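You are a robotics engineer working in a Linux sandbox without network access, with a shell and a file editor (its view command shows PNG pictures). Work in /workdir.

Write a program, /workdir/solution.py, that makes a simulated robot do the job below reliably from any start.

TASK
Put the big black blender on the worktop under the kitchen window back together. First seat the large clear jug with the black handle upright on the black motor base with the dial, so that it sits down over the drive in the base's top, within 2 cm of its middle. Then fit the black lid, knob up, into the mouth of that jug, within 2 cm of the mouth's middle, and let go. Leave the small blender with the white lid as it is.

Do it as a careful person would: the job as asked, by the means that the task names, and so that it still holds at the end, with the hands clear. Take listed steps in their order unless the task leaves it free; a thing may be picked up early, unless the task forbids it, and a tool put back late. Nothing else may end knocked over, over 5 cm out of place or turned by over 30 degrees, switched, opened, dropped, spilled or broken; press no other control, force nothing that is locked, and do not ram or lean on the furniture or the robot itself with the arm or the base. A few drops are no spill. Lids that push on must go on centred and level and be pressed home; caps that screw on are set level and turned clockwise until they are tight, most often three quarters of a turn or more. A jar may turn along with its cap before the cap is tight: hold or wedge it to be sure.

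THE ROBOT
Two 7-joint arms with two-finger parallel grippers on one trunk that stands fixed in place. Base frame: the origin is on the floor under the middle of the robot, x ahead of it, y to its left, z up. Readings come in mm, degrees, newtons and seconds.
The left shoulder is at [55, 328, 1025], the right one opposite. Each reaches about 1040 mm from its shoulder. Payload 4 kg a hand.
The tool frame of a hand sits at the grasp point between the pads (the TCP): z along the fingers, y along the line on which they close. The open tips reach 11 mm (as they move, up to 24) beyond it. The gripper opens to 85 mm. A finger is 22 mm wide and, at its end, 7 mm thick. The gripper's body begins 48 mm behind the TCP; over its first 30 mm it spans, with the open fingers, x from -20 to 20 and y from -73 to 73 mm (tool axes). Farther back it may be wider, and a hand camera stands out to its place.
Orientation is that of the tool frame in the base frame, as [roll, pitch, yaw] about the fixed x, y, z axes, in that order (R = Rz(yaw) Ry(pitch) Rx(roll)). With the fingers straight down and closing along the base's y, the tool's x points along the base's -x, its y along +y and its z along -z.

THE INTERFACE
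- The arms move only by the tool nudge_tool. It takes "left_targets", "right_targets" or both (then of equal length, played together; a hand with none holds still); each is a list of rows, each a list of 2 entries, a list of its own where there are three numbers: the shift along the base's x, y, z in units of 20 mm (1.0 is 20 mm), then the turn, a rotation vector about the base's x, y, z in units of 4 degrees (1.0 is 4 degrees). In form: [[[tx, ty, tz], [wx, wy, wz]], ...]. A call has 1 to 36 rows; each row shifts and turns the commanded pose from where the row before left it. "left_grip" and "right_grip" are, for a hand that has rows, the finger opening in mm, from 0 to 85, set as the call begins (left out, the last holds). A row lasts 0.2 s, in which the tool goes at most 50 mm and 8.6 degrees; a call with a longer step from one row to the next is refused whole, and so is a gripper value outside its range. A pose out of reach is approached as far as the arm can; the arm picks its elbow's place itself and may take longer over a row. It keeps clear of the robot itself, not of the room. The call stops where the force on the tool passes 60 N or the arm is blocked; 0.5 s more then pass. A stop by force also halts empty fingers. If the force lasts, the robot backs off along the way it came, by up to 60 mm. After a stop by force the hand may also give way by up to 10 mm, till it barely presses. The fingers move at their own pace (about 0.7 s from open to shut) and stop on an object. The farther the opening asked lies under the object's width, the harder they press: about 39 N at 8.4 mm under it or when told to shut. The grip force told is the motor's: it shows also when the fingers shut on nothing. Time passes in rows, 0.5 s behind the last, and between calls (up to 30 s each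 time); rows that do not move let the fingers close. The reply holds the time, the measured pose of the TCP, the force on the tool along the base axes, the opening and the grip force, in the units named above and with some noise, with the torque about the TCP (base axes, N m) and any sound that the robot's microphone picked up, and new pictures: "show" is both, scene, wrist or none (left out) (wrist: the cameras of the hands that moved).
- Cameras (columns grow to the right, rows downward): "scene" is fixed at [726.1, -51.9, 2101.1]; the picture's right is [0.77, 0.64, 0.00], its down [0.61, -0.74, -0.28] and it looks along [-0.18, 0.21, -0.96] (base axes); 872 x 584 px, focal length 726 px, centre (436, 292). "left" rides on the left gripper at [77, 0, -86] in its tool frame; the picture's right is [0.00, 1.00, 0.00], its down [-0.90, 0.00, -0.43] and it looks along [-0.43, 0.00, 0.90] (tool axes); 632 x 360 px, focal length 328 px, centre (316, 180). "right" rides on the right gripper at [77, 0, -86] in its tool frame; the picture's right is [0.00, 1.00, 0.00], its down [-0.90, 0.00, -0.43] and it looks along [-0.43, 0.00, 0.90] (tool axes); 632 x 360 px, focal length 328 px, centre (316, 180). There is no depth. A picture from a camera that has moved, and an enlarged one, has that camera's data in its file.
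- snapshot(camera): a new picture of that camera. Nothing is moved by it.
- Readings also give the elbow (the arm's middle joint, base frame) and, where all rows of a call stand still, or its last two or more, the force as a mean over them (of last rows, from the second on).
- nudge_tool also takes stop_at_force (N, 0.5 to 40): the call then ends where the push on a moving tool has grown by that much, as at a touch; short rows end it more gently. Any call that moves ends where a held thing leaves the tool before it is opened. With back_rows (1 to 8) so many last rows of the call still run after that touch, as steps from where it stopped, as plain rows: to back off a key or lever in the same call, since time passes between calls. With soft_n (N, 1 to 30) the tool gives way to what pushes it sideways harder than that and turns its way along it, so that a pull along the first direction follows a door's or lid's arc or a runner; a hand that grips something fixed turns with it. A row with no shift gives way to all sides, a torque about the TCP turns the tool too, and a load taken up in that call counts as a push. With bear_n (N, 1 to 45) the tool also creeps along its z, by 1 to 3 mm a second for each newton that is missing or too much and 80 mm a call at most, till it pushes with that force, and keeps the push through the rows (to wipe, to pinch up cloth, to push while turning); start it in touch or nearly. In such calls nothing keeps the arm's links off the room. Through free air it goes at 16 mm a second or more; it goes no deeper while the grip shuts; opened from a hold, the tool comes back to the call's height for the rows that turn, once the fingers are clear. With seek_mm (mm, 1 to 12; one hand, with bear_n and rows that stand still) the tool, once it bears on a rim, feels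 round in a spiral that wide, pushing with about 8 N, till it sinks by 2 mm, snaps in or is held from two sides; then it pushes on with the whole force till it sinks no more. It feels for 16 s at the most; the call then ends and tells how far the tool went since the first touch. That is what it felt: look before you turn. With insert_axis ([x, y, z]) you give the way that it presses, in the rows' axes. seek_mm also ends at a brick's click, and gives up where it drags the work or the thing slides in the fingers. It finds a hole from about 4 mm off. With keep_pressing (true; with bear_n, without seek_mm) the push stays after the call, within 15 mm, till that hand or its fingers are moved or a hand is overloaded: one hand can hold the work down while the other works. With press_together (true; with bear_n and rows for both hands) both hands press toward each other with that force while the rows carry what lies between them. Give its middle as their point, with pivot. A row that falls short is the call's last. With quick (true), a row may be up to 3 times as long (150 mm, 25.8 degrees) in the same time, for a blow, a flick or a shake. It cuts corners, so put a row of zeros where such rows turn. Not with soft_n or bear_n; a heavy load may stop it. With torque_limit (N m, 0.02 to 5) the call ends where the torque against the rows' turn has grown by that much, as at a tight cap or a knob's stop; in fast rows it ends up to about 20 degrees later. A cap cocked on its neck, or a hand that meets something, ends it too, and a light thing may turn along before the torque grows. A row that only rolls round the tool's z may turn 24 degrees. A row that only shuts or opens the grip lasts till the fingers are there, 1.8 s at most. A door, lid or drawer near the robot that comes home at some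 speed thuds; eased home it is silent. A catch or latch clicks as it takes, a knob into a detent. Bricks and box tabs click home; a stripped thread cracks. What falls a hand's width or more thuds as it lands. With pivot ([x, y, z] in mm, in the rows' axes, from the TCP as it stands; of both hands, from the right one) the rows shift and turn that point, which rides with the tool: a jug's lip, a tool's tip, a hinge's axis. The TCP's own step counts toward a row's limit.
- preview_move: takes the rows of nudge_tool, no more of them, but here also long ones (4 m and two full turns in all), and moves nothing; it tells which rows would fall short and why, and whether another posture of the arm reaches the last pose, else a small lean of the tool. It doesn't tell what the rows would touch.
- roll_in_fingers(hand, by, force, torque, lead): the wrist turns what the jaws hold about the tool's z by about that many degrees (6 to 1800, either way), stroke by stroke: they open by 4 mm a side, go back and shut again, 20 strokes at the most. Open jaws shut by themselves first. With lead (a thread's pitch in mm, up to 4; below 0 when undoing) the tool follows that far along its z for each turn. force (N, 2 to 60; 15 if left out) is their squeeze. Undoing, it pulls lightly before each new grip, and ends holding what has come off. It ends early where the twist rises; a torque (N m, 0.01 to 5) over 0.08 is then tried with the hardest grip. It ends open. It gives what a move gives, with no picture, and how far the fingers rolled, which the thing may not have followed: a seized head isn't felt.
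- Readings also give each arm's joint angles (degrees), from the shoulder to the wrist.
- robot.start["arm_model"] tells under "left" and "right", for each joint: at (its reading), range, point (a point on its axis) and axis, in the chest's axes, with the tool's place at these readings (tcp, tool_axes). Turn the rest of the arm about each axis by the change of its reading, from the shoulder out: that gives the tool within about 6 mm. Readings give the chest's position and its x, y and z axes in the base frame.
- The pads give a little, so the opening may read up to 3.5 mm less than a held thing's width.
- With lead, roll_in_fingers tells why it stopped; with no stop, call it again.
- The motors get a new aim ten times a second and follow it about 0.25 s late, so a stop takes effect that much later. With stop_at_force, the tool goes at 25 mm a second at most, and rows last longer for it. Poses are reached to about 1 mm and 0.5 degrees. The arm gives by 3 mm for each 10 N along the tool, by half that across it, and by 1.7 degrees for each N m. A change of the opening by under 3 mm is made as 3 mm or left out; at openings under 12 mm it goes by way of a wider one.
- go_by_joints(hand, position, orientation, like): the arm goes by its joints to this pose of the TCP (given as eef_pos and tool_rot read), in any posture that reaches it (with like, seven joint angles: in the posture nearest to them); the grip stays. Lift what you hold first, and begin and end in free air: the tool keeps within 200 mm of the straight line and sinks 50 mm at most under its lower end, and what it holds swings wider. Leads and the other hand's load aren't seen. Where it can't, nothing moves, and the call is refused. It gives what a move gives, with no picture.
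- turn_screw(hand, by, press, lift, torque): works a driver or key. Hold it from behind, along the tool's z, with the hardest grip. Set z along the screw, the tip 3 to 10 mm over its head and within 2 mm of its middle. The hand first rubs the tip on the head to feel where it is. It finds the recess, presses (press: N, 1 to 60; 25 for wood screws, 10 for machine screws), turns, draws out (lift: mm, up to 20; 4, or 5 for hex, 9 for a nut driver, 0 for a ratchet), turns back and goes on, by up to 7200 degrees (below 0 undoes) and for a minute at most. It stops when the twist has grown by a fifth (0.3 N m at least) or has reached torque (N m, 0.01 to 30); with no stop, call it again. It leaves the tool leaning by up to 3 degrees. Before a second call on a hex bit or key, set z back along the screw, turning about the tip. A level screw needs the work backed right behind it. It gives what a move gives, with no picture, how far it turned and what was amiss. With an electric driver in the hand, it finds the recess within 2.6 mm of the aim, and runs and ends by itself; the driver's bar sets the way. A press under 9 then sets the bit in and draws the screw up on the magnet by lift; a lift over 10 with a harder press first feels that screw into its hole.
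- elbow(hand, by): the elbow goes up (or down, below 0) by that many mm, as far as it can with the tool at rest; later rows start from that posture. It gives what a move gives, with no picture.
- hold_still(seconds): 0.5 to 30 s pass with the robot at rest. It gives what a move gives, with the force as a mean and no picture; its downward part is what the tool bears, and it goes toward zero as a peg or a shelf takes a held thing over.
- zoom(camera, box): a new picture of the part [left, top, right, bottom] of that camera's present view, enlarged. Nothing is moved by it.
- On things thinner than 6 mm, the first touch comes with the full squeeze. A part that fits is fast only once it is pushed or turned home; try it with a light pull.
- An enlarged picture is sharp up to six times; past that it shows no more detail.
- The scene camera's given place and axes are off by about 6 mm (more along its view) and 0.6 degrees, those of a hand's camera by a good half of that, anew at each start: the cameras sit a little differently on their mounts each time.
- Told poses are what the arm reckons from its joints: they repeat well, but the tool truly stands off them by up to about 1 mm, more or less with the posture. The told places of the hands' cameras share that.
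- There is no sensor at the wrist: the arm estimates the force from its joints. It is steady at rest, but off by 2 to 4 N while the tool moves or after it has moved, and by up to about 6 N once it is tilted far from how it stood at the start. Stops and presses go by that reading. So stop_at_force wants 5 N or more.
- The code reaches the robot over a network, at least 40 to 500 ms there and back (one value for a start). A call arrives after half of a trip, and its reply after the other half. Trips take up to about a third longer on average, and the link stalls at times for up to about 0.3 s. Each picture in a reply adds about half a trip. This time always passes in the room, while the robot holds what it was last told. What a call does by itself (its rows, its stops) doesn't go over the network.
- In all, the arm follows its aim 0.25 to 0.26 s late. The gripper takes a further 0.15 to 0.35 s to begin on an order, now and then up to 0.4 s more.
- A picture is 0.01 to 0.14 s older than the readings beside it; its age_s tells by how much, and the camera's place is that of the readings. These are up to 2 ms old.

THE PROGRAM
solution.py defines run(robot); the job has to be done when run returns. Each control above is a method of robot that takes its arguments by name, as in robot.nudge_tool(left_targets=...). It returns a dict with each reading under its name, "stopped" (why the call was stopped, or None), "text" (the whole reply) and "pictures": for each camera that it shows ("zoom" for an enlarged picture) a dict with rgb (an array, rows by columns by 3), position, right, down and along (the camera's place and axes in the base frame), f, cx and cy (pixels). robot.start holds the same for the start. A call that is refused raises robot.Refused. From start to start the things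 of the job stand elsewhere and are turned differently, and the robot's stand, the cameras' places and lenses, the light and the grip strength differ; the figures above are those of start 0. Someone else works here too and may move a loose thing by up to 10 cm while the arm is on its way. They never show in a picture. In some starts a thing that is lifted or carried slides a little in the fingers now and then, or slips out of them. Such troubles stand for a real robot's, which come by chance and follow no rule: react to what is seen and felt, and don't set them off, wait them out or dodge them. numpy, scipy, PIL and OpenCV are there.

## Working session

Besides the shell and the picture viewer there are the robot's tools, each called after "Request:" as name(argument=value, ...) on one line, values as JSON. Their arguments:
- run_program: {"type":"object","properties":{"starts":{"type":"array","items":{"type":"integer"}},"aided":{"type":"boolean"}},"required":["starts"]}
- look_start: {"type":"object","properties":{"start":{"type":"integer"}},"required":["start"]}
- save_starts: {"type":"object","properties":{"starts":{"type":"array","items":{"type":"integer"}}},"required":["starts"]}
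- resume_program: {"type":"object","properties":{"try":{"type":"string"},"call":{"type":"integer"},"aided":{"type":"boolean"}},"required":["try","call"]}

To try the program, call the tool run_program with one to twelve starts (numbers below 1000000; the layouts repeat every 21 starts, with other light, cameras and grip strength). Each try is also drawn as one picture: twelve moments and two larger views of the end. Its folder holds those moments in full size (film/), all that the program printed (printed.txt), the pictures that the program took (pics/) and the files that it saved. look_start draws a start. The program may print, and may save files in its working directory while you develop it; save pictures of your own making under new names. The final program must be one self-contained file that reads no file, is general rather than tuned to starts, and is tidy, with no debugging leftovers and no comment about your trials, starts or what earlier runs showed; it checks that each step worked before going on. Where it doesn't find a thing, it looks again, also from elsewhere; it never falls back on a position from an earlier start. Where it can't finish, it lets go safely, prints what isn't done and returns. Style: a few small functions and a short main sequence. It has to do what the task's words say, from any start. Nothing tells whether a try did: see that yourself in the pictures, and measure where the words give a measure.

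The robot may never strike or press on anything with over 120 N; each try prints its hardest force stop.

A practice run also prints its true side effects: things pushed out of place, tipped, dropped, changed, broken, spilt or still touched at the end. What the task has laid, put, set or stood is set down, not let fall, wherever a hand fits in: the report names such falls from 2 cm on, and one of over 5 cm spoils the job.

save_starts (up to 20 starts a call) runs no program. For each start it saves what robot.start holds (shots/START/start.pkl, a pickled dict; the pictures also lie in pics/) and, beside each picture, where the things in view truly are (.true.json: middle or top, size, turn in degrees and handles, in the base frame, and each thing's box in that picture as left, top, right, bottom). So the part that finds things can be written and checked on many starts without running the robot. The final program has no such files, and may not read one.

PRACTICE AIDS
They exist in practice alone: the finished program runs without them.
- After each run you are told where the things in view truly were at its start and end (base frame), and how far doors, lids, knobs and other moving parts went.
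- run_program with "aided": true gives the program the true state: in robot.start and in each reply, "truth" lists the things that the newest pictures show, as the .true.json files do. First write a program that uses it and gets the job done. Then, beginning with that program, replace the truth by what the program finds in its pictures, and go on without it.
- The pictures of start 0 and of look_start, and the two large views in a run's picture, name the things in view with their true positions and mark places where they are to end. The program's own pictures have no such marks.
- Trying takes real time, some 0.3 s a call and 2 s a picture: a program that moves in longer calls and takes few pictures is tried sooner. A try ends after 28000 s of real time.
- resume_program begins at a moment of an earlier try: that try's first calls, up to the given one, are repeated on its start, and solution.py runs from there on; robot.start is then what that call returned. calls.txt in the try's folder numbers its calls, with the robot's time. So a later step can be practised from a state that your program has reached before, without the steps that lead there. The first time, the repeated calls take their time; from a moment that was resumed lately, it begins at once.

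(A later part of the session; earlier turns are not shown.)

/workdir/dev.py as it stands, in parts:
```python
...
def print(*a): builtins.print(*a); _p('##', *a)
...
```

View /workdir/runs/063_start144/film.png

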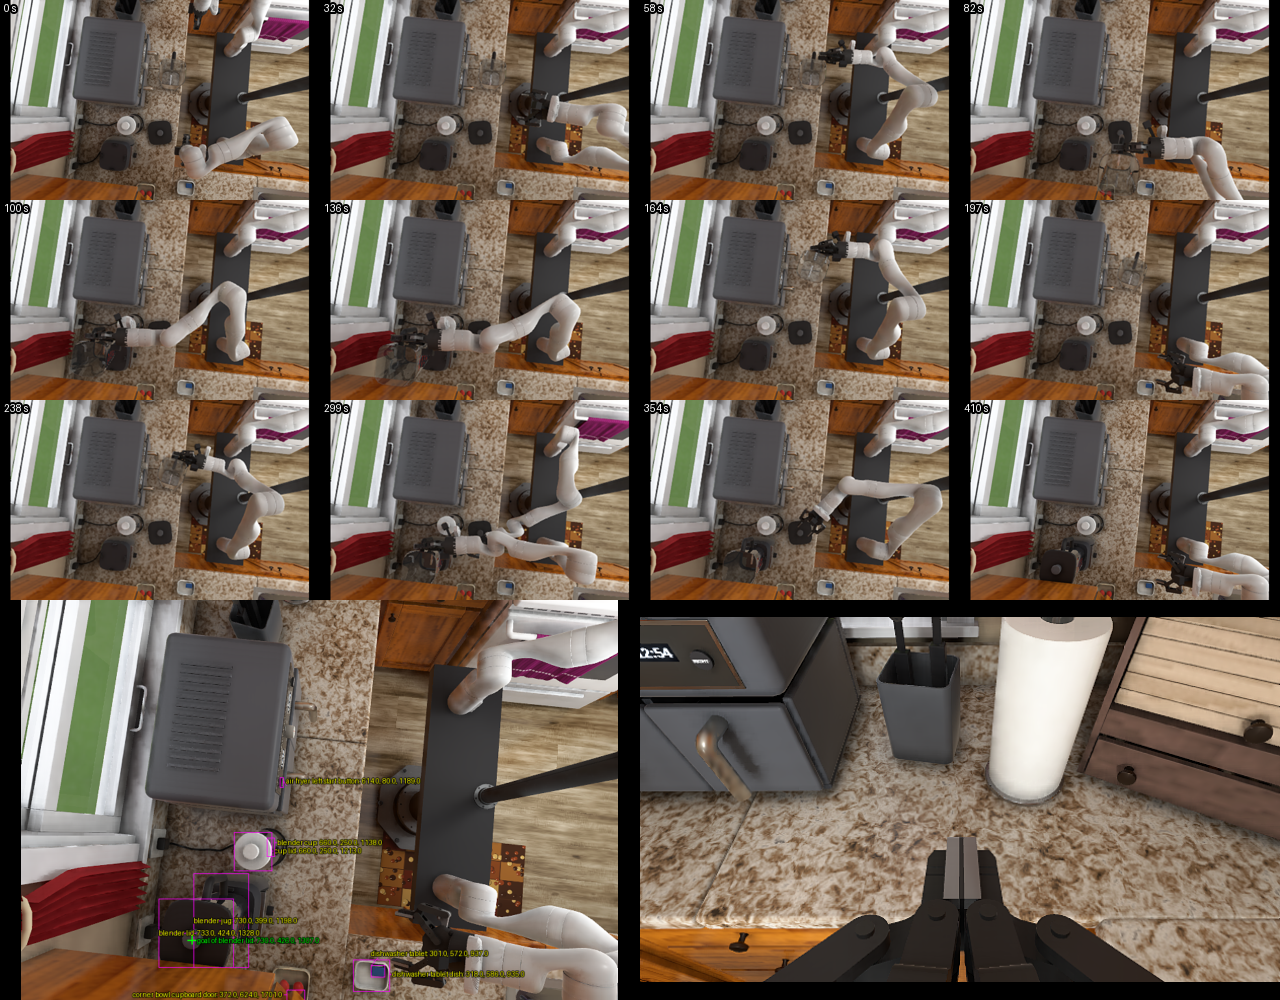

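Request:
run_program(starts=[152,153,154,155,156,157,158,159,160,161,162])

```text
start 152: the program ran to its end; ended at 253 s after 117 calls; force stops 0; side effects: none; picture: runs/064_start152/film.png
truly, at the start (base frame, mm): blender jug middle [548.0, -105.0, 1043.0], turned -90.0 degrees; jug blender base top [830.0, 425.0, 1080.0], turned -90.0 degrees; blender lid middle [566.0, 333.0, 946.0], turned -68.0 degrees; jug blender jug mouth top [548.0, -78.0, 1152.0], turned -90.0 degrees; dishwasher tablet middle [401.0, 572.0, 937.0], turned 1.0 degrees; dishwasher tablet dish middle [418.0, 586.0, 935.0], turned 0.0 degrees; jug blender paddle middle [548.0, -78.0, 943.0], turned to 0.0 degrees (shut 0.0, open 360.0); personal blender mix button middle [708.0, 250.0, 1000.0], slid to -0.0 (shut 0.0, open 2.0); air fryer right start button middle [714.0, -170.0, 1189.0], slid to -0.0 (shut 0.0, open 2.0); jug blender speed dial middle [728.0, 425.0, 985.0], turned to 0.0 degrees (shut 0.0, open 120.0); blender cup middle [760.0, 250.0, 1138.0], turned -90.0 degrees; cup lid middle [760.0, 250.0, 1213.0], turned -90.0 degrees; personal blender middle [760.0, 250.0, 1004.0], turned -90.0 degrees; air fryer left start button middle [714.0, 80.0, 1189.0], slid to -0.0 (shut 0.0, open 2.0); strawberry middle [626.0, 644.0, 944.0], turned -88.0 degrees; air fryer heat dial middle [707.0, -45.0, 1189.0], turned to 0.0 degrees (shut 0.0, open 210.0)
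truly, at the end (base frame, mm): blender jug middle [830.0, 398.0, 1198.0], turned -90.0 degrees; jug blender base top [830.0, 425.0, 1080.0], turned -90.0 degrees; blender lid middle [827.0, 422.0, 1328.0], turned -90.0 degrees; jug blender jug mouth top [830.0, 425.0, 1307.0], turned -90.0 degrees; dishwasher tablet middle [401.0, 572.0, 937.0], turned 1.0 degrees
truly, parts that move: jug blender paddle turns from 0 (shut) to 360 (open) degrees: 0 at the start, 0 to 0 on the way, 0 at the end; personal blender mix button slides from 0 (shut) to 2 (open) mm: -0 at the start, -0 to -0 on the way, -0 at the end; air fryer right start button slides from 0 (shut) to 2 (open) mm: -0 at the start, -0 to -0 on the way, -0 at the end; jug blender speed dial turns from 0 (shut) to 120 (open) degrees: 0 at the start, 0 to 0 on the way, 0 at the end; air fryer left start button slides from 0 (shut) to 2 (open) mm: -0 at the start, -0 to -0 on the way, -0 at the end; air fryer heat dial turns from 0 (shut) to 210 (open) degrees: 0 at the start, 0 to 0 on the way, 0 at the end; air fryer right basket slides from 0 (shut) to 200 (open) mm: 0 at the start, 0 to 0 on the way, 0 at the end; air fryer left basket slides from 0 (shut) to 200 (open) mm: 0 at the start, 0 to 0 on the way, 0 at the end
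The jug is seated on its base and the lid is in its mouth.

start 153: the program ran to its end; ended at 284 s after 131 calls; force stops 0; side effects: none; picture: runs/064_start153/film.png
truly, at the start (base frame, mm): blender jug middle [567.0, -89.0, 1043.0], turned -90.0 degrees; jug blender base top [830.0, 425.0, 1080.0], turned -90.0 degrees; blender lid middle [566.0, 214.0, 946.0], turned -118.0 degrees; jug blender jug mouth top [567.0, -62.0, 1152.0], turned -90.0 degrees; dishwasher tablet middle [401.0, 572.0, 937.0], turned 1.0 degrees; dishwasher tablet dish middle [418.0, 586.0, 935.0], turned 0.0 degrees; personal blender mix button middle [708.0, 250.0, 1000.0], slid to -0.0 (shut 0.0, open 2.0); air fryer right start button middle [714.0, -170.0, 1189.0], slid to -0.0 (shut 0.0, open 2.0); jug blender paddle middle [567.0, -62.0, 943.0], turned to 0.0 degrees (shut 0.0, open 360.0); jug blender speed dial middle [728.0, 425.0, 985.0], turned to 0.0 degrees (shut 0.0, open 120.0); blender cup middle [760.0, 250.0, 1138.0], turned -90.0 degrees; cup lid middle [760.0, 250.0, 1213.0], turned -90.0 degrees; personal blender middle [760.0, 250.0, 1004.0], turned -90.0 degrees; air fryer left start button middle [714.0, 80.0, 1189.0], slid to -0.0 (shut 0.0, open 2.0); strawberry middle [626.0, 644.0, 944.0], turned -88.0 degrees; air fryer heat dial middle [707.0, -45.0, 1189.0], turned to 0.0 degrees (shut 0.0, open 210.0)
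truly, at the end (base frame, mm): blender jug middle [831.0, 399.0, 1198.0], turned -90.0 degrees; jug blender base top [830.0, 425.0, 1080.0], turned -90.0 degrees; blender lid middle [832.0, 429.0, 1328.0], turned -89.0 degrees; jug blender jug mouth top [831.0, 426.0, 1307.0], turned -90.0 degrees; dishwasher tablet middle [401.0, 572.0, 937.0], turned 1.0 degrees
truly, parts that move: personal blender mix button slides from 0 (shut) to 2 (open) mm: -0 at the start, -0 to -0 on the way, -0 at the end; air fryer right start button slides from 0 (shut) to 2 (open) mm: -0 at the start, -0 to -0 on the way, -0 at the end; jug blender paddle turns from 0 (shut) to 360 (open) degrees: 0 at the start, -0.4 to 0 on the way, -0.4 at the end; jug blender speed dial turns from 0 (shut) to 120 (open) degrees: 0 at the start, 0 to 0 on the way, 0 at the end; air fryer left start button slides from 0 (shut) to 2 (open) mm: -0 at the start, -0 to -0 on the way, -0 at the end; air fryer heat dial turns from 0 (shut) to 210 (open) degrees: 0 at the start, 0 to 0 on the way, 0 at the end; air fryer right basket slides from 0 (shut) to 200 (open) mm: 0 at the start, 0 to 0 on the way, 0 at the end; air fryer left basket slides from 0 (shut) to 200 (open) mm: 0 at the start, 0 to 0 on the way, 0 at the end
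Trying again: the jug is not where it was expected.
The jug is seated on its base and the lid is in its mouth.

start 154: the program ran to its end; ended at 374 s after 168 calls; force stops 0; side effects: none; picture: runs/064_start154/film.png
truly, at the start (base frame, mm): blender jug middle [454.0, 132.0, 1043.0], turned -90.0 degrees; jug blender base top [680.0, 425.0, 1080.0], turned -90.0 degrees; blender lid middle [473.0, 445.0, 946.0], turned 68.0 degrees; jug blender jug mouth top [454.0, 159.0, 1152.0], turned -90.0 degrees; personal blender mix button middle [558.0, 250.0, 1000.0], slid to -0.0 (shut 0.0, open 2.0); blender cup middle [610.0, 250.0, 1138.0], turned -90.0 degrees; personal blender paddle middle [610.0, 250.0, 1093.0], turned to 0.0 degrees (shut 0.0, open 360.0); cup lid middle [610.0, 250.0, 1213.0], turned -90.0 degrees; jug blender speed dial middle [578.0, 425.0, 985.0], turned to 0.0 degrees (shut 0.0, open 120.0); jug blender paddle middle [454.0, 159.0, 943.0], turned to 0.0 degrees (shut 0.0, open 360.0); personal blender middle [610.0, 250.0, 1004.0], turned -90.0 degrees; dishwasher tablet dish middle [268.0, 586.0, 935.0], turned 0.0 degrees; jug blender middle [680.0, 425.0, 1006.0], turned -90.0 degrees; air fryer heat dial middle [557.0, -45.0, 1189.0], turned to 0.0 degrees (shut 0.0, open 210.0); air fryer right basket middle [651.0, -141.0, 1002.0], slid to 0.0 (shut 0.0, open 200.0); paper towel roll middle [620.0, -600.0, 1073.0], turned -90.0 degrees
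truly, at the end (base frame, mm): blender jug middle [681.0, 399.0, 1198.0], turned -88.0 degrees; jug blender base top [680.0, 425.0, 1080.0], turned -90.0 degrees; blender lid middle [684.0, 427.0, 1328.0], turned 1.0 degrees; jug blender jug mouth top [680.0, 426.0, 1307.0], turned -88.0 degrees; cup lid middle [610.0, 250.0, 1213.0], turned -90.0 degrees; blender cup middle [610.0, 250.0, 1138.0], turned -90.0 degrees; personal blender paddle middle [610.0, 250.0, 1093.0], turned to 0.0 degrees (shut 0.0, open 360.0); paper towel roll middle [620.0, -600.0, 1073.0], turned -90.0 degrees; jug blender paddle middle [680.0, 426.0, 1098.0], turned to 0.2 degrees (shut 0.0, open 360.0); jug blender speed dial middle [578.0, 425.0, 985.0], turned to 0.0 degrees (shut 0.0, open 120.0); air fryer right start button middle [564.0, -170.0, 1189.0], slid to -0.0 (shut 0.0, open 2.0); dishwasher tablet middle [251.0, 572.0, 937.0], turned 1.0 degrees
truly, parts that move: personal blender mix button slides from 0 (shut) to 2 (open) mm: -0 at the start, -0 to -0 on the way, -0 at the end; personal blender paddle turns from 0 (shut) to 360 (open) degrees: 0 at the start, 0 to 0 on the way, 0 at the end; jug blender speed dial turns from 0 (shut) to 120 (open) degrees: 0 at the start, 0 to 0 on the way, 0 at the end; jug blender paddle turns from 0 (shut) to 360 (open) degrees: 0 at the start, -0.3 to 0.2 on the way, 0.2 at the end; air fryer heat dial turns from 0 (shut) to 210 (open) degrees: 0 at the start, 0 to 0 on the way, 0 at the end; air fryer right basket slides from 0 (shut) to 200 (open) mm: 0 at the start, 0 to 0 on the way, 0 at the end; air fryer left start button slides from 0 (shut) to 2 (open) mm: -0 at the start, -0 to -0 on the way, -0 at the end; air fryer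 right start button slides from 0 (shut) to 2 (open) mm: -0 at the start, -0 to -0 on the way, -0 at the end
Trying again: the jug is not where it was expected.
Trying again: the lid had to be turned first.
The jug is seated on its base and the lid is in its mouth.

start 155: the program ran to its end; ended at 283 s after 117 calls; force stops 0; side effects: none; picture: runs/064_start155/film.png
truly, at the start (base frame, mm): blender jug middle [488.0, -74.0, 1043.0], turned -90.0 degrees; jug blender base top [730.0, 425.0, 1080.0], turned -90.0 degrees; blender lid middle [492.0, 445.0, 946.0], turned 118.0 degrees; jug blender jug mouth top [488.0, -47.0, 1152.0], turned -90.0 degrees; personal blender mix button middle [608.0, 250.0, 1000.0], slid to -0.0 (shut 0.0, open 2.0); blender cup middle [660.0, 250.0, 1138.0], turned -90.0 degrees; jug blender speed dial middle [628.0, 425.0, 985.0], turned to 0.0 degrees (shut 0.0, open 120.0); cup lid middle [660.0, 250.0, 1213.0], turned -90.0 degrees; dishwasher tablet middle [301.0, 572.0, 937.0], turned 1.0 degrees; dishwasher tablet dish middle [318.0, 586.0, 935.0], turned 0.0 degrees; personal blender middle [660.0, 250.0, 1004.0], turned -90.0 degrees; jug blender paddle middle [488.0, -47.0, 943.0], turned to 0.0 degrees (shut 0.0, open 360.0); air fryer heat dial middle [607.0, -45.0, 1189.0], turned to 0.0 degrees (shut 0.0, open 210.0); jug blender middle [730.0, 425.0, 1006.0], turned -90.0 degrees; strawberry middle [526.0, 644.0, 944.0], turned -88.0 degrees; air fryer right basket middle [701.0, -141.0, 1002.0], slid to 0.0 (shut 0.0, open 200.0)
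truly, at the end (base frame, mm): blender jug middle [731.0, 397.0, 1198.0], turned -89.0 degrees; jug blender base top [730.0, 425.0, 1080.0], turned -90.0 degrees; blender lid middle [730.0, 426.0, 1328.0], turned 91.0 degrees; jug blender jug mouth top [731.0, 425.0, 1307.0], turned -89.0 degrees; cup lid middle [660.0, 250.0, 1213.0], turned -90.0 degrees; blender cup middle [660.0, 250.0, 1138.0], turned -90.0 degrees; dishwasher tablet middle [301.0, 572.0, 937.0], turned 1.0 degrees; corner bowl cupboard door middle [372.0, 624.0, 1701.0], turned to 0.0 degrees (shut 0.0, open 105.0); dishwasher tablet dish middle [318.0, 586.0, 935.0], turned 0.0 degrees
truly, parts that move: personal blender mix button slides from 0 (shut) to 2 (open) mm: -0 at the start, -0 to -0 on the way, -0 at the end; jug blender speed dial turns from 0 (shut) to 120 (open) degrees: 0 at the start, 0 to 0 on the way, 0 at the end; jug blender paddle turns from 0 (shut) to 360 (open) degrees: 0 at the start, 0 to 0 on the way, -0 at the end; air fryer heat dial turns from 0 (shut) to 210 (open) degrees: 0 at the start, 0 to 0 on the way, 0 at the end; air fryer right basket slides from 0 (shut) to 200 (open) mm: 0 at the start, 0 to 0 on the way, 0 at the end; corner bowl cupboard door turns from 0 (shut) to 105 (open) degrees: 0 at the start, 0 to 0 on the way, 0 at the end; personal blender paddle turns from 0 (shut) to 360 (open) degrees: 0 at the start, 0 to 0 on the way, 0 at the end; air fryer left start button slides from 0 (shut) to 2 (open) mm: -0 at the start, -0 to -0 on the way, -0 at the end
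The jug is seated on its base and the lid is in its mouth.

start 156: the program ran to its end; ended at 271 s after 115 calls; force stops 0; side effects: none; picture: runs/064_start156/film.png
truly, at the start (base frame, mm): blender jug middle [476.0, 42.0, 1043.0], turned -90.0 degrees; jug blender base top [730.0, 475.0, 1080.0], turned -90.0 degrees; blender lid middle [545.0, 466.0, 946.0], turned -96.0 degrees; jug blender jug mouth top [476.0, 69.0, 1152.0], turned -90.0 degrees; personal blender mix button middle [608.0, 300.0, 1000.0], slid to -0.0 (shut 0.0, open 2.0); blender cup middle [660.0, 300.0, 1138.0], turned -90.0 degrees; personal blender paddle middle [660.0, 300.0, 1093.0], turned to 0.0 degrees (shut 0.0, open 360.0); cup lid middle [660.0, 300.0, 1213.0], turned -90.0 degrees; personal blender middle [660.0, 300.0, 1004.0], turned -90.0 degrees; jug blender speed dial middle [628.0, 475.0, 985.0], turned to 0.0 degrees (shut 0.0, open 120.0); jug blender paddle middle [476.0, 69.0, 943.0], turned to 0.0 degrees (shut 0.0, open 360.0); dishwasher tablet middle [301.0, 622.0, 937.0], turned 1.0 degrees; dishwasher tablet dish middle [318.0, 636.0, 935.0], turned 0.0 degrees; paper towel roll middle [670.0, -550.0, 1073.0], turned -90.0 degrees; jug blender middle [730.0, 475.0, 1006.0], turned -90.0 degrees; paper towel stand middle [670.0, -550.0, 1082.0], turned -90.0 degrees
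truly, at the end (base frame, mm): blender jug middle [731.0, 448.0, 1198.0], turned -90.0 degrees; blender lid middle [728.0, 473.0, 1328.0], turned -92.0 degrees; jug blender jug mouth top [731.0, 476.0, 1307.0], turned -90.0 degrees; cup lid middle [660.0, 300.0, 1213.0], turned -90.0 degrees; blender cup middle [660.0, 300.0, 1138.0], turned -90.0 degrees; personal blender paddle middle [660.0, 300.0, 1093.0], turned to 0.0 degrees (shut 0.0, open 360.0); paper towel roll middle [670.0, -550.0, 1073.0], turned -90.0 degrees
truly, parts that move: personal blender mix button slides from 0 (shut) to 2 (open) mm: -0 at the start, -0 to -0 on the way, -0 at the end; personal blender paddle turns from 0 (shut) to 360 (open) degrees: 0 at the start, 0 to 0 on the way, 0 at the end; jug blender speed dial turns from 0 (shut) to 120 (open) degrees: 0 at the start, 0 to 0 on the way, 0 at the end; jug blender paddle turns from 0 (shut) to 360 (open) degrees: 0 at the start, 0 to 0 on the way, -0 at the end; air fryer heat dial turns from 0 (shut) to 210 (open) degrees: 0 at the start, 0 to 0 on the way, 0 at the end; air fryer right basket slides from 0 (shut) to 200 (open) mm: 0 at the start, 0 to 0 on the way, 0 at the end; air fryer left start button slides from 0 (shut) to 2 (open) mm: -0 at the start, -0 to -0 on the way, -0 at the end; air fryer right start button slides from 0 (shut) to 2 (open) mm: -0 at the start, -0 to -0 on the way, -0 at the end
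The jug is seated on its base and the lid is in its mouth.

start 157: the program ran to its end; ended at 265 s after 132 calls; force stops 0; side effects: none; picture: runs/064_start157/film.png
truly, at the start (base frame, mm): blender jug middle [516.0, 148.0, 1043.0], turned -90.0 degrees; jug blender base top [730.0, 425.0, 1080.0], turned -90.0 degrees; blender lid middle [508.0, 449.0, 946.0], turned 128.0 degrees; jug blender jug mouth top [516.0, 175.0, 1152.0], turned -90.0 degrees; personal blender mix button middle [608.0, 250.0, 1000.0], slid to -0.0 (shut 0.0, open 2.0); jug blender paddle middle [516.0, 175.0, 943.0], turned to 0.0 degrees (shut 0.0, open 360.0); blender cup middle [660.0, 250.0, 1138.0], turned -90.0 degrees; jug blender speed dial middle [628.0, 425.0, 985.0], turned to 0.0 degrees (shut 0.0, open 120.0); cup lid middle [660.0, 250.0, 1213.0], turned -90.0 degrees; dishwasher tablet middle [301.0, 572.0, 937.0], turned 1.0 degrees; dishwasher tablet dish middle [318.0, 586.0, 935.0], turned 0.0 degrees; personal blender middle [660.0, 250.0, 1004.0], turned -90.0 degrees; air fryer heat dial middle [607.0, -45.0, 1189.0], turned to 0.0 degrees (shut 0.0, open 210.0); jug blender middle [730.0, 425.0, 1006.0], turned -90.0 degrees; strawberry middle [526.0, 644.0, 944.0], turned -88.0 degrees; air fryer right basket middle [701.0, -141.0, 1002.0], slid to 0.0 (shut 0.0, open 200.0)
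truly, at the end (base frame, mm): blender jug middle [731.0, 399.0, 1198.0], turned -90.0 degrees; jug blender base top [730.0, 425.0, 1080.0], turned -90.0 degrees; blender lid middle [727.0, 429.0, 1328.0], turned 92.0 degrees; jug blender jug mouth top [731.0, 426.0, 1307.0], turned -90.0 degrees; cup lid middle [660.0, 250.0, 1213.0], turned -90.0 degrees; blender cup middle [660.0, 250.0, 1138.0], turned -90.0 degrees; dishwasher tablet middle [301.0, 572.0, 937.0], turned 1.0 degrees; corner bowl cupboard door middle [372.0, 624.0, 1701.0], turned to 0.0 degrees (shut 0.0, open 105.0); dishwasher tablet dish middle [318.0, 586.0, 935.0], turned 0.0 degrees
truly, parts that move: personal blender mix button slides from 0 (shut) to 2 (open) mm: -0 at the start, -0 to -0 on the way, -0 at the end; jug blender paddle turns from 0 (shut) to 360 (open) degrees: 0 at the start, 0 to 1.1 on the way, 1.1 at the end; jug blender speed dial turns from 0 (shut) to 120 (open) degrees: 0 at the start, 0 to 0 on the way, 0 at the end; air fryer heat dial turns from 0 (shut) to 210 (open) degrees: 0 at the start, 0 to 0 on the way, 0 at the end; air fryer right basket slides from 0 (shut) to 200 (open) mm: 0 at the start, 0 to 0 on the way, 0 at the end; corner bowl cupboard door turns from 0 (shut) to 105 (open) degrees: 0 at the start, 0 to 0 on the way, 0 at the end; personal blender paddle turns from 0 (shut) to 360 (open) degrees: 0 at the start, 0 to 0 on the way, 0 at the end; air fryer left start button slides from 0 (shut) to 2 (open) mm: -0 at the start, -0 to -0 on the way, -0 at the end
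Trying again: the jug is not where it was expected.
The jug is seated on its base and the lid is in its mouth.

start 158: the program ran to its end; ended at 298 s after 131 calls; force stops 0; side effects: none; picture: runs/064_start158/film.png
truly, at the start (base frame, mm): blender jug middle [517.0, 31.0, 1043.0], turned -90.0 degrees; jug blender base top [730.0, 525.0, 1080.0], turned -90.0 degrees; blender lid middle [472.0, 504.0, 946.0], turned -166.0 degrees; jug blender jug mouth top [517.0, 58.0, 1152.0], turned -90.0 degrees; personal blender mix button middle [608.0, 350.0, 1000.0], slid to -0.0 (shut 0.0, open 2.0); blender cup middle [660.0, 350.0, 1138.0], turned -90.0 degrees; air fryer left start button middle [614.0, 180.0, 1189.0], slid to -0.0 (shut 0.0, open 2.0); cup lid middle [660.0, 350.0, 1213.0], turned -90.0 degrees; personal blender middle [660.0, 350.0, 1004.0], turned -90.0 degrees; paper towel roll middle [670.0, -500.0, 1073.0], turned -90.0 degrees; jug blender speed dial middle [628.0, 525.0, 985.0], turned to 0.0 degrees (shut 0.0, open 120.0); air fryer right start button middle [614.0, -70.0, 1189.0], slid to -0.0 (shut 0.0, open 2.0); jug blender paddle middle [517.0, 58.0, 943.0], turned to 0.0 degrees (shut 0.0, open 360.0); air fryer heat dial middle [607.0, 55.0, 1189.0], turned to 0.0 degrees (shut 0.0, open 210.0); paper towel stand middle [670.0, -500.0, 1082.0], turned -90.0 degrees; dishwasher tablet middle [301.0, 672.0, 937.0], turned 1.0 degrees
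truly, at the end (base frame, mm): blender jug middle [730.0, 498.0, 1198.0], turned -90.0 degrees; jug blender base top [730.0, 525.0, 1080.0], turned -90.0 degrees; blender lid middle [730.0, 527.0, 1328.0], turned 180.0 degrees; jug blender jug mouth top [730.0, 525.0, 1307.0], turned -90.0 degrees; cup lid middle [660.0, 350.0, 1213.0], turned -90.0 degrees; air fryer left start button middle [614.0, 180.0, 1189.0], slid to -0.0 (shut 0.0, open 2.0); blender cup middle [660.0, 350.0, 1138.0], turned -90.0 degrees; personal blender mix button middle [608.0, 350.0, 1000.0], slid to -0.0 (shut 0.0, open 2.0); paper towel roll middle [670.0, -500.0, 1073.0], turned -90.0 degrees; air fryer heat dial middle [607.0, 55.0, 1189.0], turned to 0.0 degrees (shut 0.0, open 210.0)
truly, parts that move: personal blender mix button slides from 0 (shut) to 2 (open) mm: -0 at the start, -0 to -0 on the way, -0 at the end; air fryer left start button slides from 0 (shut) to 2 (open) mm: -0 at the start, -0 to -0 on the way, -0 at the end; jug blender speed dial turns from 0 (shut) to 120 (open) degrees: 0 at the start, 0 to 0 on the way, 0 at the end; air fryer right start button slides from 0 (shut) to 2 (open) mm: -0 at the start, -0 to -0 on the way, -0 at the end; jug blender paddle turns from 0 (shut) to 360 (open) degrees: 0 at the start, -0.1 to 0 on the way, -0.1 at the end; air fryer heat dial turns from 0 (shut) to 210 (open) degrees: 0 at the start, 0 to 0 on the way, 0 at the end; personal blender paddle turns from 0 (shut) to 360 (open) degrees: 0 at the start, 0 to 0 on the way, 0 at the end; air fryer right basket slides from 0 (shut) to 200 (open) mm: 0 at the start, 0 to 0 on the way, 0 at the end
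Trying again: the jug is not where it was expected.
The jug is seated on its base and the lid is in its mouth.

start 159: the program ran to its end; ended at 270 s after 117 calls; force stops 0; side effects: none; picture: runs/064_start159/film.png
truly, at the start (base frame, mm): blender jug middle [509.0, 163.0, 1043.0], turned -90.0 degrees; jug blender base top [780.0, 425.0, 1080.0], turned -90.0 degrees; blender lid middle [536.0, 425.0, 946.0], turned -172.0 degrees; jug blender jug mouth top [509.0, 190.0, 1152.0], turned -90.0 degrees; jug blender paddle middle [509.0, 190.0, 943.0], turned to 0.0 degrees (shut 0.0, open 360.0); dishwasher tablet middle [351.0, 572.0, 937.0], turned 1.0 degrees; dishwasher tablet dish middle [368.0, 586.0, 935.0], turned 0.0 degrees; air fryer right start button middle [664.0, -170.0, 1189.0], slid to -0.0 (shut 0.0, open 2.0); blender cup middle [710.0, 250.0, 1138.0], turned -90.0 degrees; jug blender speed dial middle [678.0, 425.0, 985.0], turned to 0.0 degrees (shut 0.0, open 120.0); cup lid middle [710.0, 250.0, 1213.0], turned -90.0 degrees; personal blender middle [710.0, 250.0, 1004.0], turned -90.0 degrees; air fryer left start button middle [664.0, 80.0, 1189.0], slid to -0.0 (shut 0.0, open 2.0); air fryer heat dial middle [657.0, -45.0, 1189.0], turned to 0.0 degrees (shut 0.0, open 210.0); strawberry middle [576.0, 644.0, 944.0], turned -88.0 degrees; strawberry middle [617.0, 643.0, 944.0], turned -93.0 degrees
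truly, at the end (base frame, mm): blender jug middle [781.0, 397.0, 1198.0], turned -90.0 degrees; jug blender base top [780.0, 425.0, 1080.0], turned -90.0 degrees; blender lid middle [778.0, 422.0, 1328.0], turned -178.0 degrees; jug blender jug mouth top [781.0, 424.0, 1307.0], turned -90.0 degrees; cup lid middle [710.0, 250.0, 1213.0], turned -90.0 degrees; dishwasher tablet middle [351.0, 572.0, 937.0], turned 1.0 degrees
truly, parts that move: jug blender paddle turns from 0 (shut) to 360 (open) degrees: 0 at the start, 0 to 0.1 on the way, 0.1 at the end; air fryer right start button slides from 0 (shut) to 2 (open) mm: -0 at the start, -0 to -0 on the way, -0 at the end; jug blender speed dial turns from 0 (shut) to 120 (open) degrees: 0 at the start, 0 to 0 on the way, 0 at the end; air fryer left start button slides from 0 (shut) to 2 (open) mm: -0 at the start, -0 to -0 on the way, -0 at the end; air fryer heat dial turns from 0 (shut) to 210 (open) degrees: 0 at the start, 0 to 0 on the way, 0 at the end; air fryer right basket slides from 0 (shut) to 200 (open) mm: 0 at the start, 0 to 0 on the way, 0 at the end; personal blender paddle turns from 0 (shut) to 360 (open) degrees: 0 at the start, 0 to 0 on the way, 0 at the end; personal blender mix button slides from 0 (shut) to 2 (open) mm: -0 at the start, -0 to -0 on the way, -0 at the end
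The jug is seated on its base and the lid is in its mouth.

start 160: the program ran to its end; ended at 260 s after 115 calls; force stops 0; side effects: none; picture: runs/064_start160/film.png
truly, at the start (base frame, mm): blender jug middle [546.0, 125.0, 1043.0], turned -90.0 degrees; jug blender base top [780.0, 425.0, 1080.0], turned -90.0 degrees; blender lid middle [545.0, 467.0, 946.0], turned -36.0 degrees; jug blender jug mouth top [546.0, 152.0, 1152.0], turned -90.0 degrees; dishwasher tablet middle [351.0, 572.0, 937.0], turned 1.0 degrees; jug blender paddle middle [546.0, 152.0, 943.0], turned to 0.0 degrees (shut 0.0, open 360.0); dishwasher tablet dish middle [368.0, 586.0, 935.0], turned 0.0 degrees; blender cup middle [710.0, 250.0, 1138.0], turned -90.0 degrees; jug blender speed dial middle [678.0, 425.0, 985.0], turned to 0.0 degrees (shut 0.0, open 120.0); personal blender paddle middle [710.0, 250.0, 1093.0], turned to 0.0 degrees (shut 0.0, open 360.0); cup lid middle [710.0, 250.0, 1213.0], turned -90.0 degrees; personal blender middle [710.0, 250.0, 1004.0], turned -90.0 degrees; air fryer heat dial middle [657.0, -45.0, 1189.0], turned to 0.0 degrees (shut 0.0, open 210.0); strawberry middle [576.0, 644.0, 944.0], turned -88.0 degrees; strawberry middle [617.0, 643.0, 944.0], turned -93.0 degrees; jug blender middle [780.0, 425.0, 1006.0], turned -90.0 degrees
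truly, at the end (base frame, mm): blender jug middle [780.0, 398.0, 1198.0], turned -90.0 degrees; jug blender base top [780.0, 425.0, 1080.0], turned -90.0 degrees; blender lid middle [782.0, 427.0, 1328.0], turned -89.0 degrees; jug blender jug mouth top [780.0, 425.0, 1307.0], turned -90.0 degrees; cup lid middle [710.0, 250.0, 1213.0], turned -90.0 degrees; dishwasher tablet middle [351.0, 572.0, 937.0], turned 1.0 degrees
truly, parts that move: jug blender paddle turns from 0 (shut) to 360 (open) degrees: 0 at the start, 0 to 0 on the way, -0 at the end; jug blender speed dial turns from 0 (shut) to 120 (open) degrees: 0 at the start, 0 to 0 on the way, 0 at the end; personal blender paddle turns from 0 (shut) to 360 (open) degrees: 0 at the start, 0 to 0 on the way, 0 at the end; air fryer heat dial turns from 0 (shut) to 210 (open) degrees: 0 at the start, 0 to 0 on the way, 0 at the end; air fryer right basket slides from 0 (shut) to 200 (open) mm: 0 at the start, 0 to 0 on the way, 0 at the end; air fryer left start button slides from 0 (shut) to 2 (open) mm: -0 at the start, -0 to -0 on the way, -0 at the end; personal blender mix button slides from 0 (shut) to 2 (open) mm: -0 at the start, -0 to -0 on the way, -0 at the end; air fryer left basket slides from 0 (shut) to 200 (open) mm: 0 at the start, 0 to 0 on the way, 0 at the end
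The jug is seated on its base and the lid is in its mouth.

start 161: the program ran to its end; ended at 305 s after 133 calls; force stops 0; side effects: none; picture: runs/064_start161/film.png
truly, at the start (base frame, mm): blender jug middle [474.0, -103.0, 1043.0], turned -90.0 degrees; jug blender base top [730.0, 425.0, 1080.0], turned -90.0 degrees; blender lid middle [481.0, 346.0, 946.0], turned 51.0 degrees; jug blender jug mouth top [474.0, -76.0, 1152.0], turned -90.0 degrees; personal blender mix button middle [608.0, 250.0, 1000.0], slid to -0.0 (shut 0.0, open 2.0); air fryer right start button middle [614.0, -170.0, 1189.0], slid to -0.0 (shut 0.0, open 2.0); blender cup middle [660.0, 250.0, 1138.0], turned -90.0 degrees; personal blender paddle middle [660.0, 250.0, 1093.0], turned to 0.0 degrees (shut 0.0, open 360.0); jug blender speed dial middle [628.0, 425.0, 985.0], turned to 0.0 degrees (shut 0.0, open 120.0); cup lid middle [660.0, 250.0, 1213.0], turned -90.0 degrees; dishwasher tablet middle [301.0, 572.0, 937.0], turned 1.0 degrees; dishwasher tablet dish middle [318.0, 586.0, 935.0], turned 0.0 degrees; personal blender middle [660.0, 250.0, 1004.0], turned -90.0 degrees; jug blender paddle middle [474.0, -76.0, 943.0], turned to 0.0 degrees (shut 0.0, open 360.0); air fryer left start button middle [614.0, 80.0, 1189.0], slid to -0.0 (shut 0.0, open 2.0); air fryer heat dial middle [607.0, -45.0, 1189.0], turned to 0.0 degrees (shut 0.0, open 210.0)
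truly, at the end (base frame, mm): blender jug middle [731.0, 399.0, 1198.0], turned -90.0 degrees; jug blender base top [730.0, 425.0, 1080.0], turned -90.0 degrees; blender lid middle [727.0, 424.0, 1328.0], turned 0.0 degrees; jug blender jug mouth top [731.0, 426.0, 1307.0], turned -90.0 degrees; cup lid middle [660.0, 250.0, 1213.0], turned -90.0 degrees; blender cup middle [660.0, 250.0, 1138.0], turned -90.0 degrees; personal blender paddle middle [660.0, 250.0, 1093.0], turned to 0.0 degrees (shut 0.0, open 360.0); air fryer left start button middle [614.0, 80.0, 1189.0], slid to -0.0 (shut 0.0, open 2.0); dishwasher tablet middle [301.0, 572.0, 937.0], turned 1.0 degrees; corner bowl cupboard door middle [372.0, 624.0, 1701.0], turned to 0.0 degrees (shut 0.0, open 105.0); dishwasher tablet dish middle [318.0, 586.0, 935.0], turned 0.0 degrees
truly, parts that move: personal blender mix button slides from 0 (shut) to 2 (open) mm: -0 at the start, -0 to -0 on the way, -0 at the end; air fryer right start button slides from 0 (shut) to 2 (open) mm: -0 at the start, -0 to -0 on the way, -0 at the end; personal blender paddle turns from 0 (shut) to 360 (open) degrees: 0 at the start, 0 to 0 on the way, 0 at the end; jug blender speed dial turns from 0 (shut) to 120 (open) degrees: 0 at the start, 0 to 0 on the way, 0 at the end; jug blender paddle turns from 0 (shut) to 360 (open) degrees: 0 at the start, -0.1 to 0.1 on the way, -0 at the end; air fryer left start button slides from 0 (shut) to 2 (open) mm: -0 at the start, -0 to -0 on the way, -0 at the end; air fryer heat dial turns from 0 (shut) to 210 (open) degrees: 0 at the start, 0 to 0 on the way, 0 at the end; air fryer right basket slides from 0 (shut) to 200 (open) mm: 0 at the start, 0 to 0 on the way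, 0 at the end
Trying again: the jug is not where it was expected.
The jug is seated on its base and the lid is in its mouth.

start 162: the program ran to its end; ended at 298 s after 115 calls; force stops 0; side effects: none; picture: runs/064_start162/film.png
truly, at the start (base frame, mm): blender jug middle [553.0, -61.0, 1043.0], turned -90.0 degrees; jug blender base top [830.0, 425.0, 1080.0], turned -90.0 degrees; blender lid middle [596.0, 420.0, 946.0], turned 110.0 degrees; jug blender jug mouth top [553.0, -34.0, 1152.0], turned -90.0 degrees; dishwasher tablet middle [401.0, 572.0, 937.0], turned 1.0 degrees; dishwasher tablet dish middle [418.0, 586.0, 935.0], turned 0.0 degrees; jug blender speed dial middle [728.0, 425.0, 985.0], turned to 0.0 degrees (shut 0.0, open 120.0); jug blender paddle middle [553.0, -34.0, 943.0], turned to 0.0 degrees (shut 0.0, open 360.0); cup lid middle [760.0, 250.0, 1213.0], turned -90.0 degrees; personal blender middle [760.0, 250.0, 1004.0], turned -90.0 degrees; strawberry middle [626.0, 644.0, 944.0], turned -88.0 degrees; air fryer heat dial middle [707.0, -45.0, 1189.0], turned to 0.0 degrees (shut 0.0, open 210.0)
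truly, at the end (base frame, mm): blender jug middle [831.0, 399.0, 1198.0], turned -90.0 degrees; blender lid middle [827.0, 423.0, 1328.0], turned 90.0 degrees; jug blender jug mouth top [831.0, 427.0, 1307.0], turned -90.0 degrees; dishwasher tablet middle [401.0, 572.0, 937.0], turned 1.0 degrees
truly, parts that move: jug blender speed dial turns from 0 (shut) to 120 (open) degrees: 0 at the start, 0 to 0 on the way, 0 at the end; jug blender paddle turns from 0 (shut) to 360 (open) degrees: 0 at the start, 0 to 0.1 on the way, 0.1 at the end; air fryer heat dial turns from 0 (shut) to 210 (open) degrees: 0 at the start, 0 to 0 on the way, 0 at the end; air fryer left start button slides from 0 (shut) to 2 (open) mm: -0 at the start, -0 to -0 on the way, -0 at the end; air fryer right start button slides from 0 (shut) to 2 (open) mm: -0 at the start, -0 to -0 on the way, -0 at the end; air fryer right basket slides from 0 (shut) to 200 (open) mm: 0 at the start, 0 to 0 on the way, 0 at the end; air fryer left basket slides from 0 (shut) to 200 (open) mm: 0 at the start, 0 to 0 on the way, 0 at the end; kitchen top drawer slides from 0 (shut) to 390 (open) mm: 0 at the start, 0 to 0 on the way, 0 at the end
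The jug is seated on its base and the lid is in its mouth.
```

```bash
cd /workdir; cmp core_v6a.py solution.py && cmp runs/064_start162/solution.py solution.py && cmp runs/063_start142/solution.py solution.py && echo "final file = tested file"; grep -n "open(\|truth\|pickle\|start [0-9]" solution.py; awk 'length>120' solution.py | wc -l; cat runs/06[34]_*/printed.txt | sort | uniq -c
python3 - <<'EOF'
import numpy as np
# start: base, mouth, lid (true end places as reported)
R={142:(780,425,782,426,778,423),143:(830,425,831,425,826,423),144:(730,425,730,426,733,424),145:(780,475,780,475,777,472),146:(730,425,729,428,730,430),147:(780,425,781,427,781,430),148:(780,475,780,474,780,476),149:(680,425,680,425,679,426),150:(780,425,782,428,780,429),151:(830,425,830,426,827,429),152:(830,425,830,425,827,422),153:(830,425,831,426,832,429),154:(680,425,680,426,684,427),155:(730,425,731,425,730,426),156:(730,475,731,476,728,473),157:(730,425,731,426,727,429),158:(730,525,730,525,730,527),159:(780,425,781,424,778,422),160:(780,425,780,425,782,427),161:(730,425,731,426,727,424),162:(830,425,831,427,827,423)}
a=np.array(list(R.values()),float)
print('jug max %.1f  lid max %.1f'%(np.linalg.norm(a[:,2:4]-a[:,:2],axis=1).max(),np.linalg.norm(a[:,4:]-a[:,2:4],axis=1).max()))
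EOF
```

```text
final file = tested file
0
     21 The jug is seated on its base and the lid is in its mouth.
      7 Trying again: the jug is not where it was expected.
      2 Trying again: the lid had to be turned first.
      1 Trying again: the right hand cannot get there.
jug max 3.6  lid max 5.7
```

View /workdir/runs/064_start154/film.png

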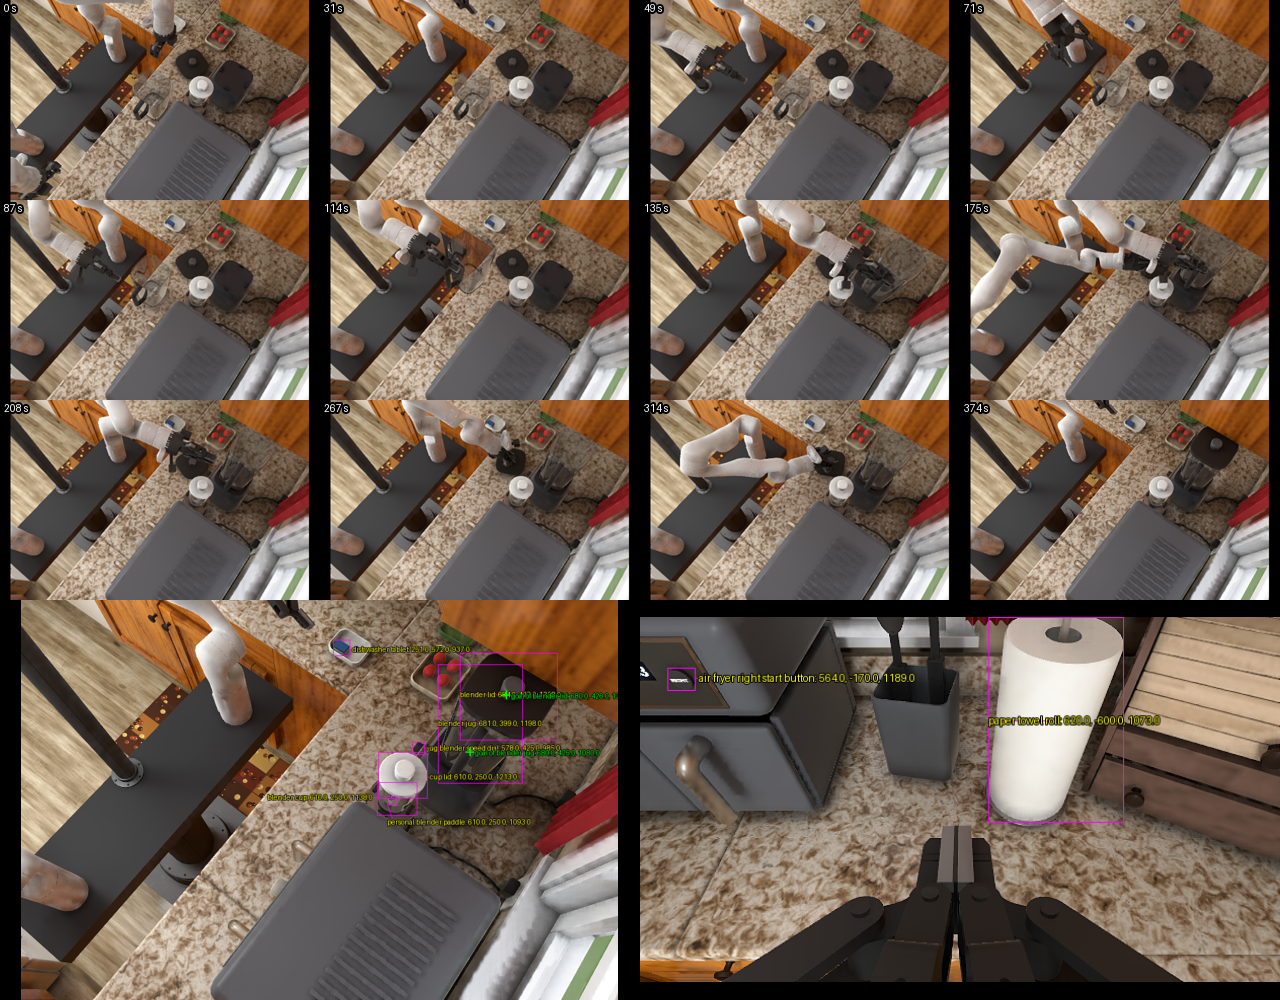

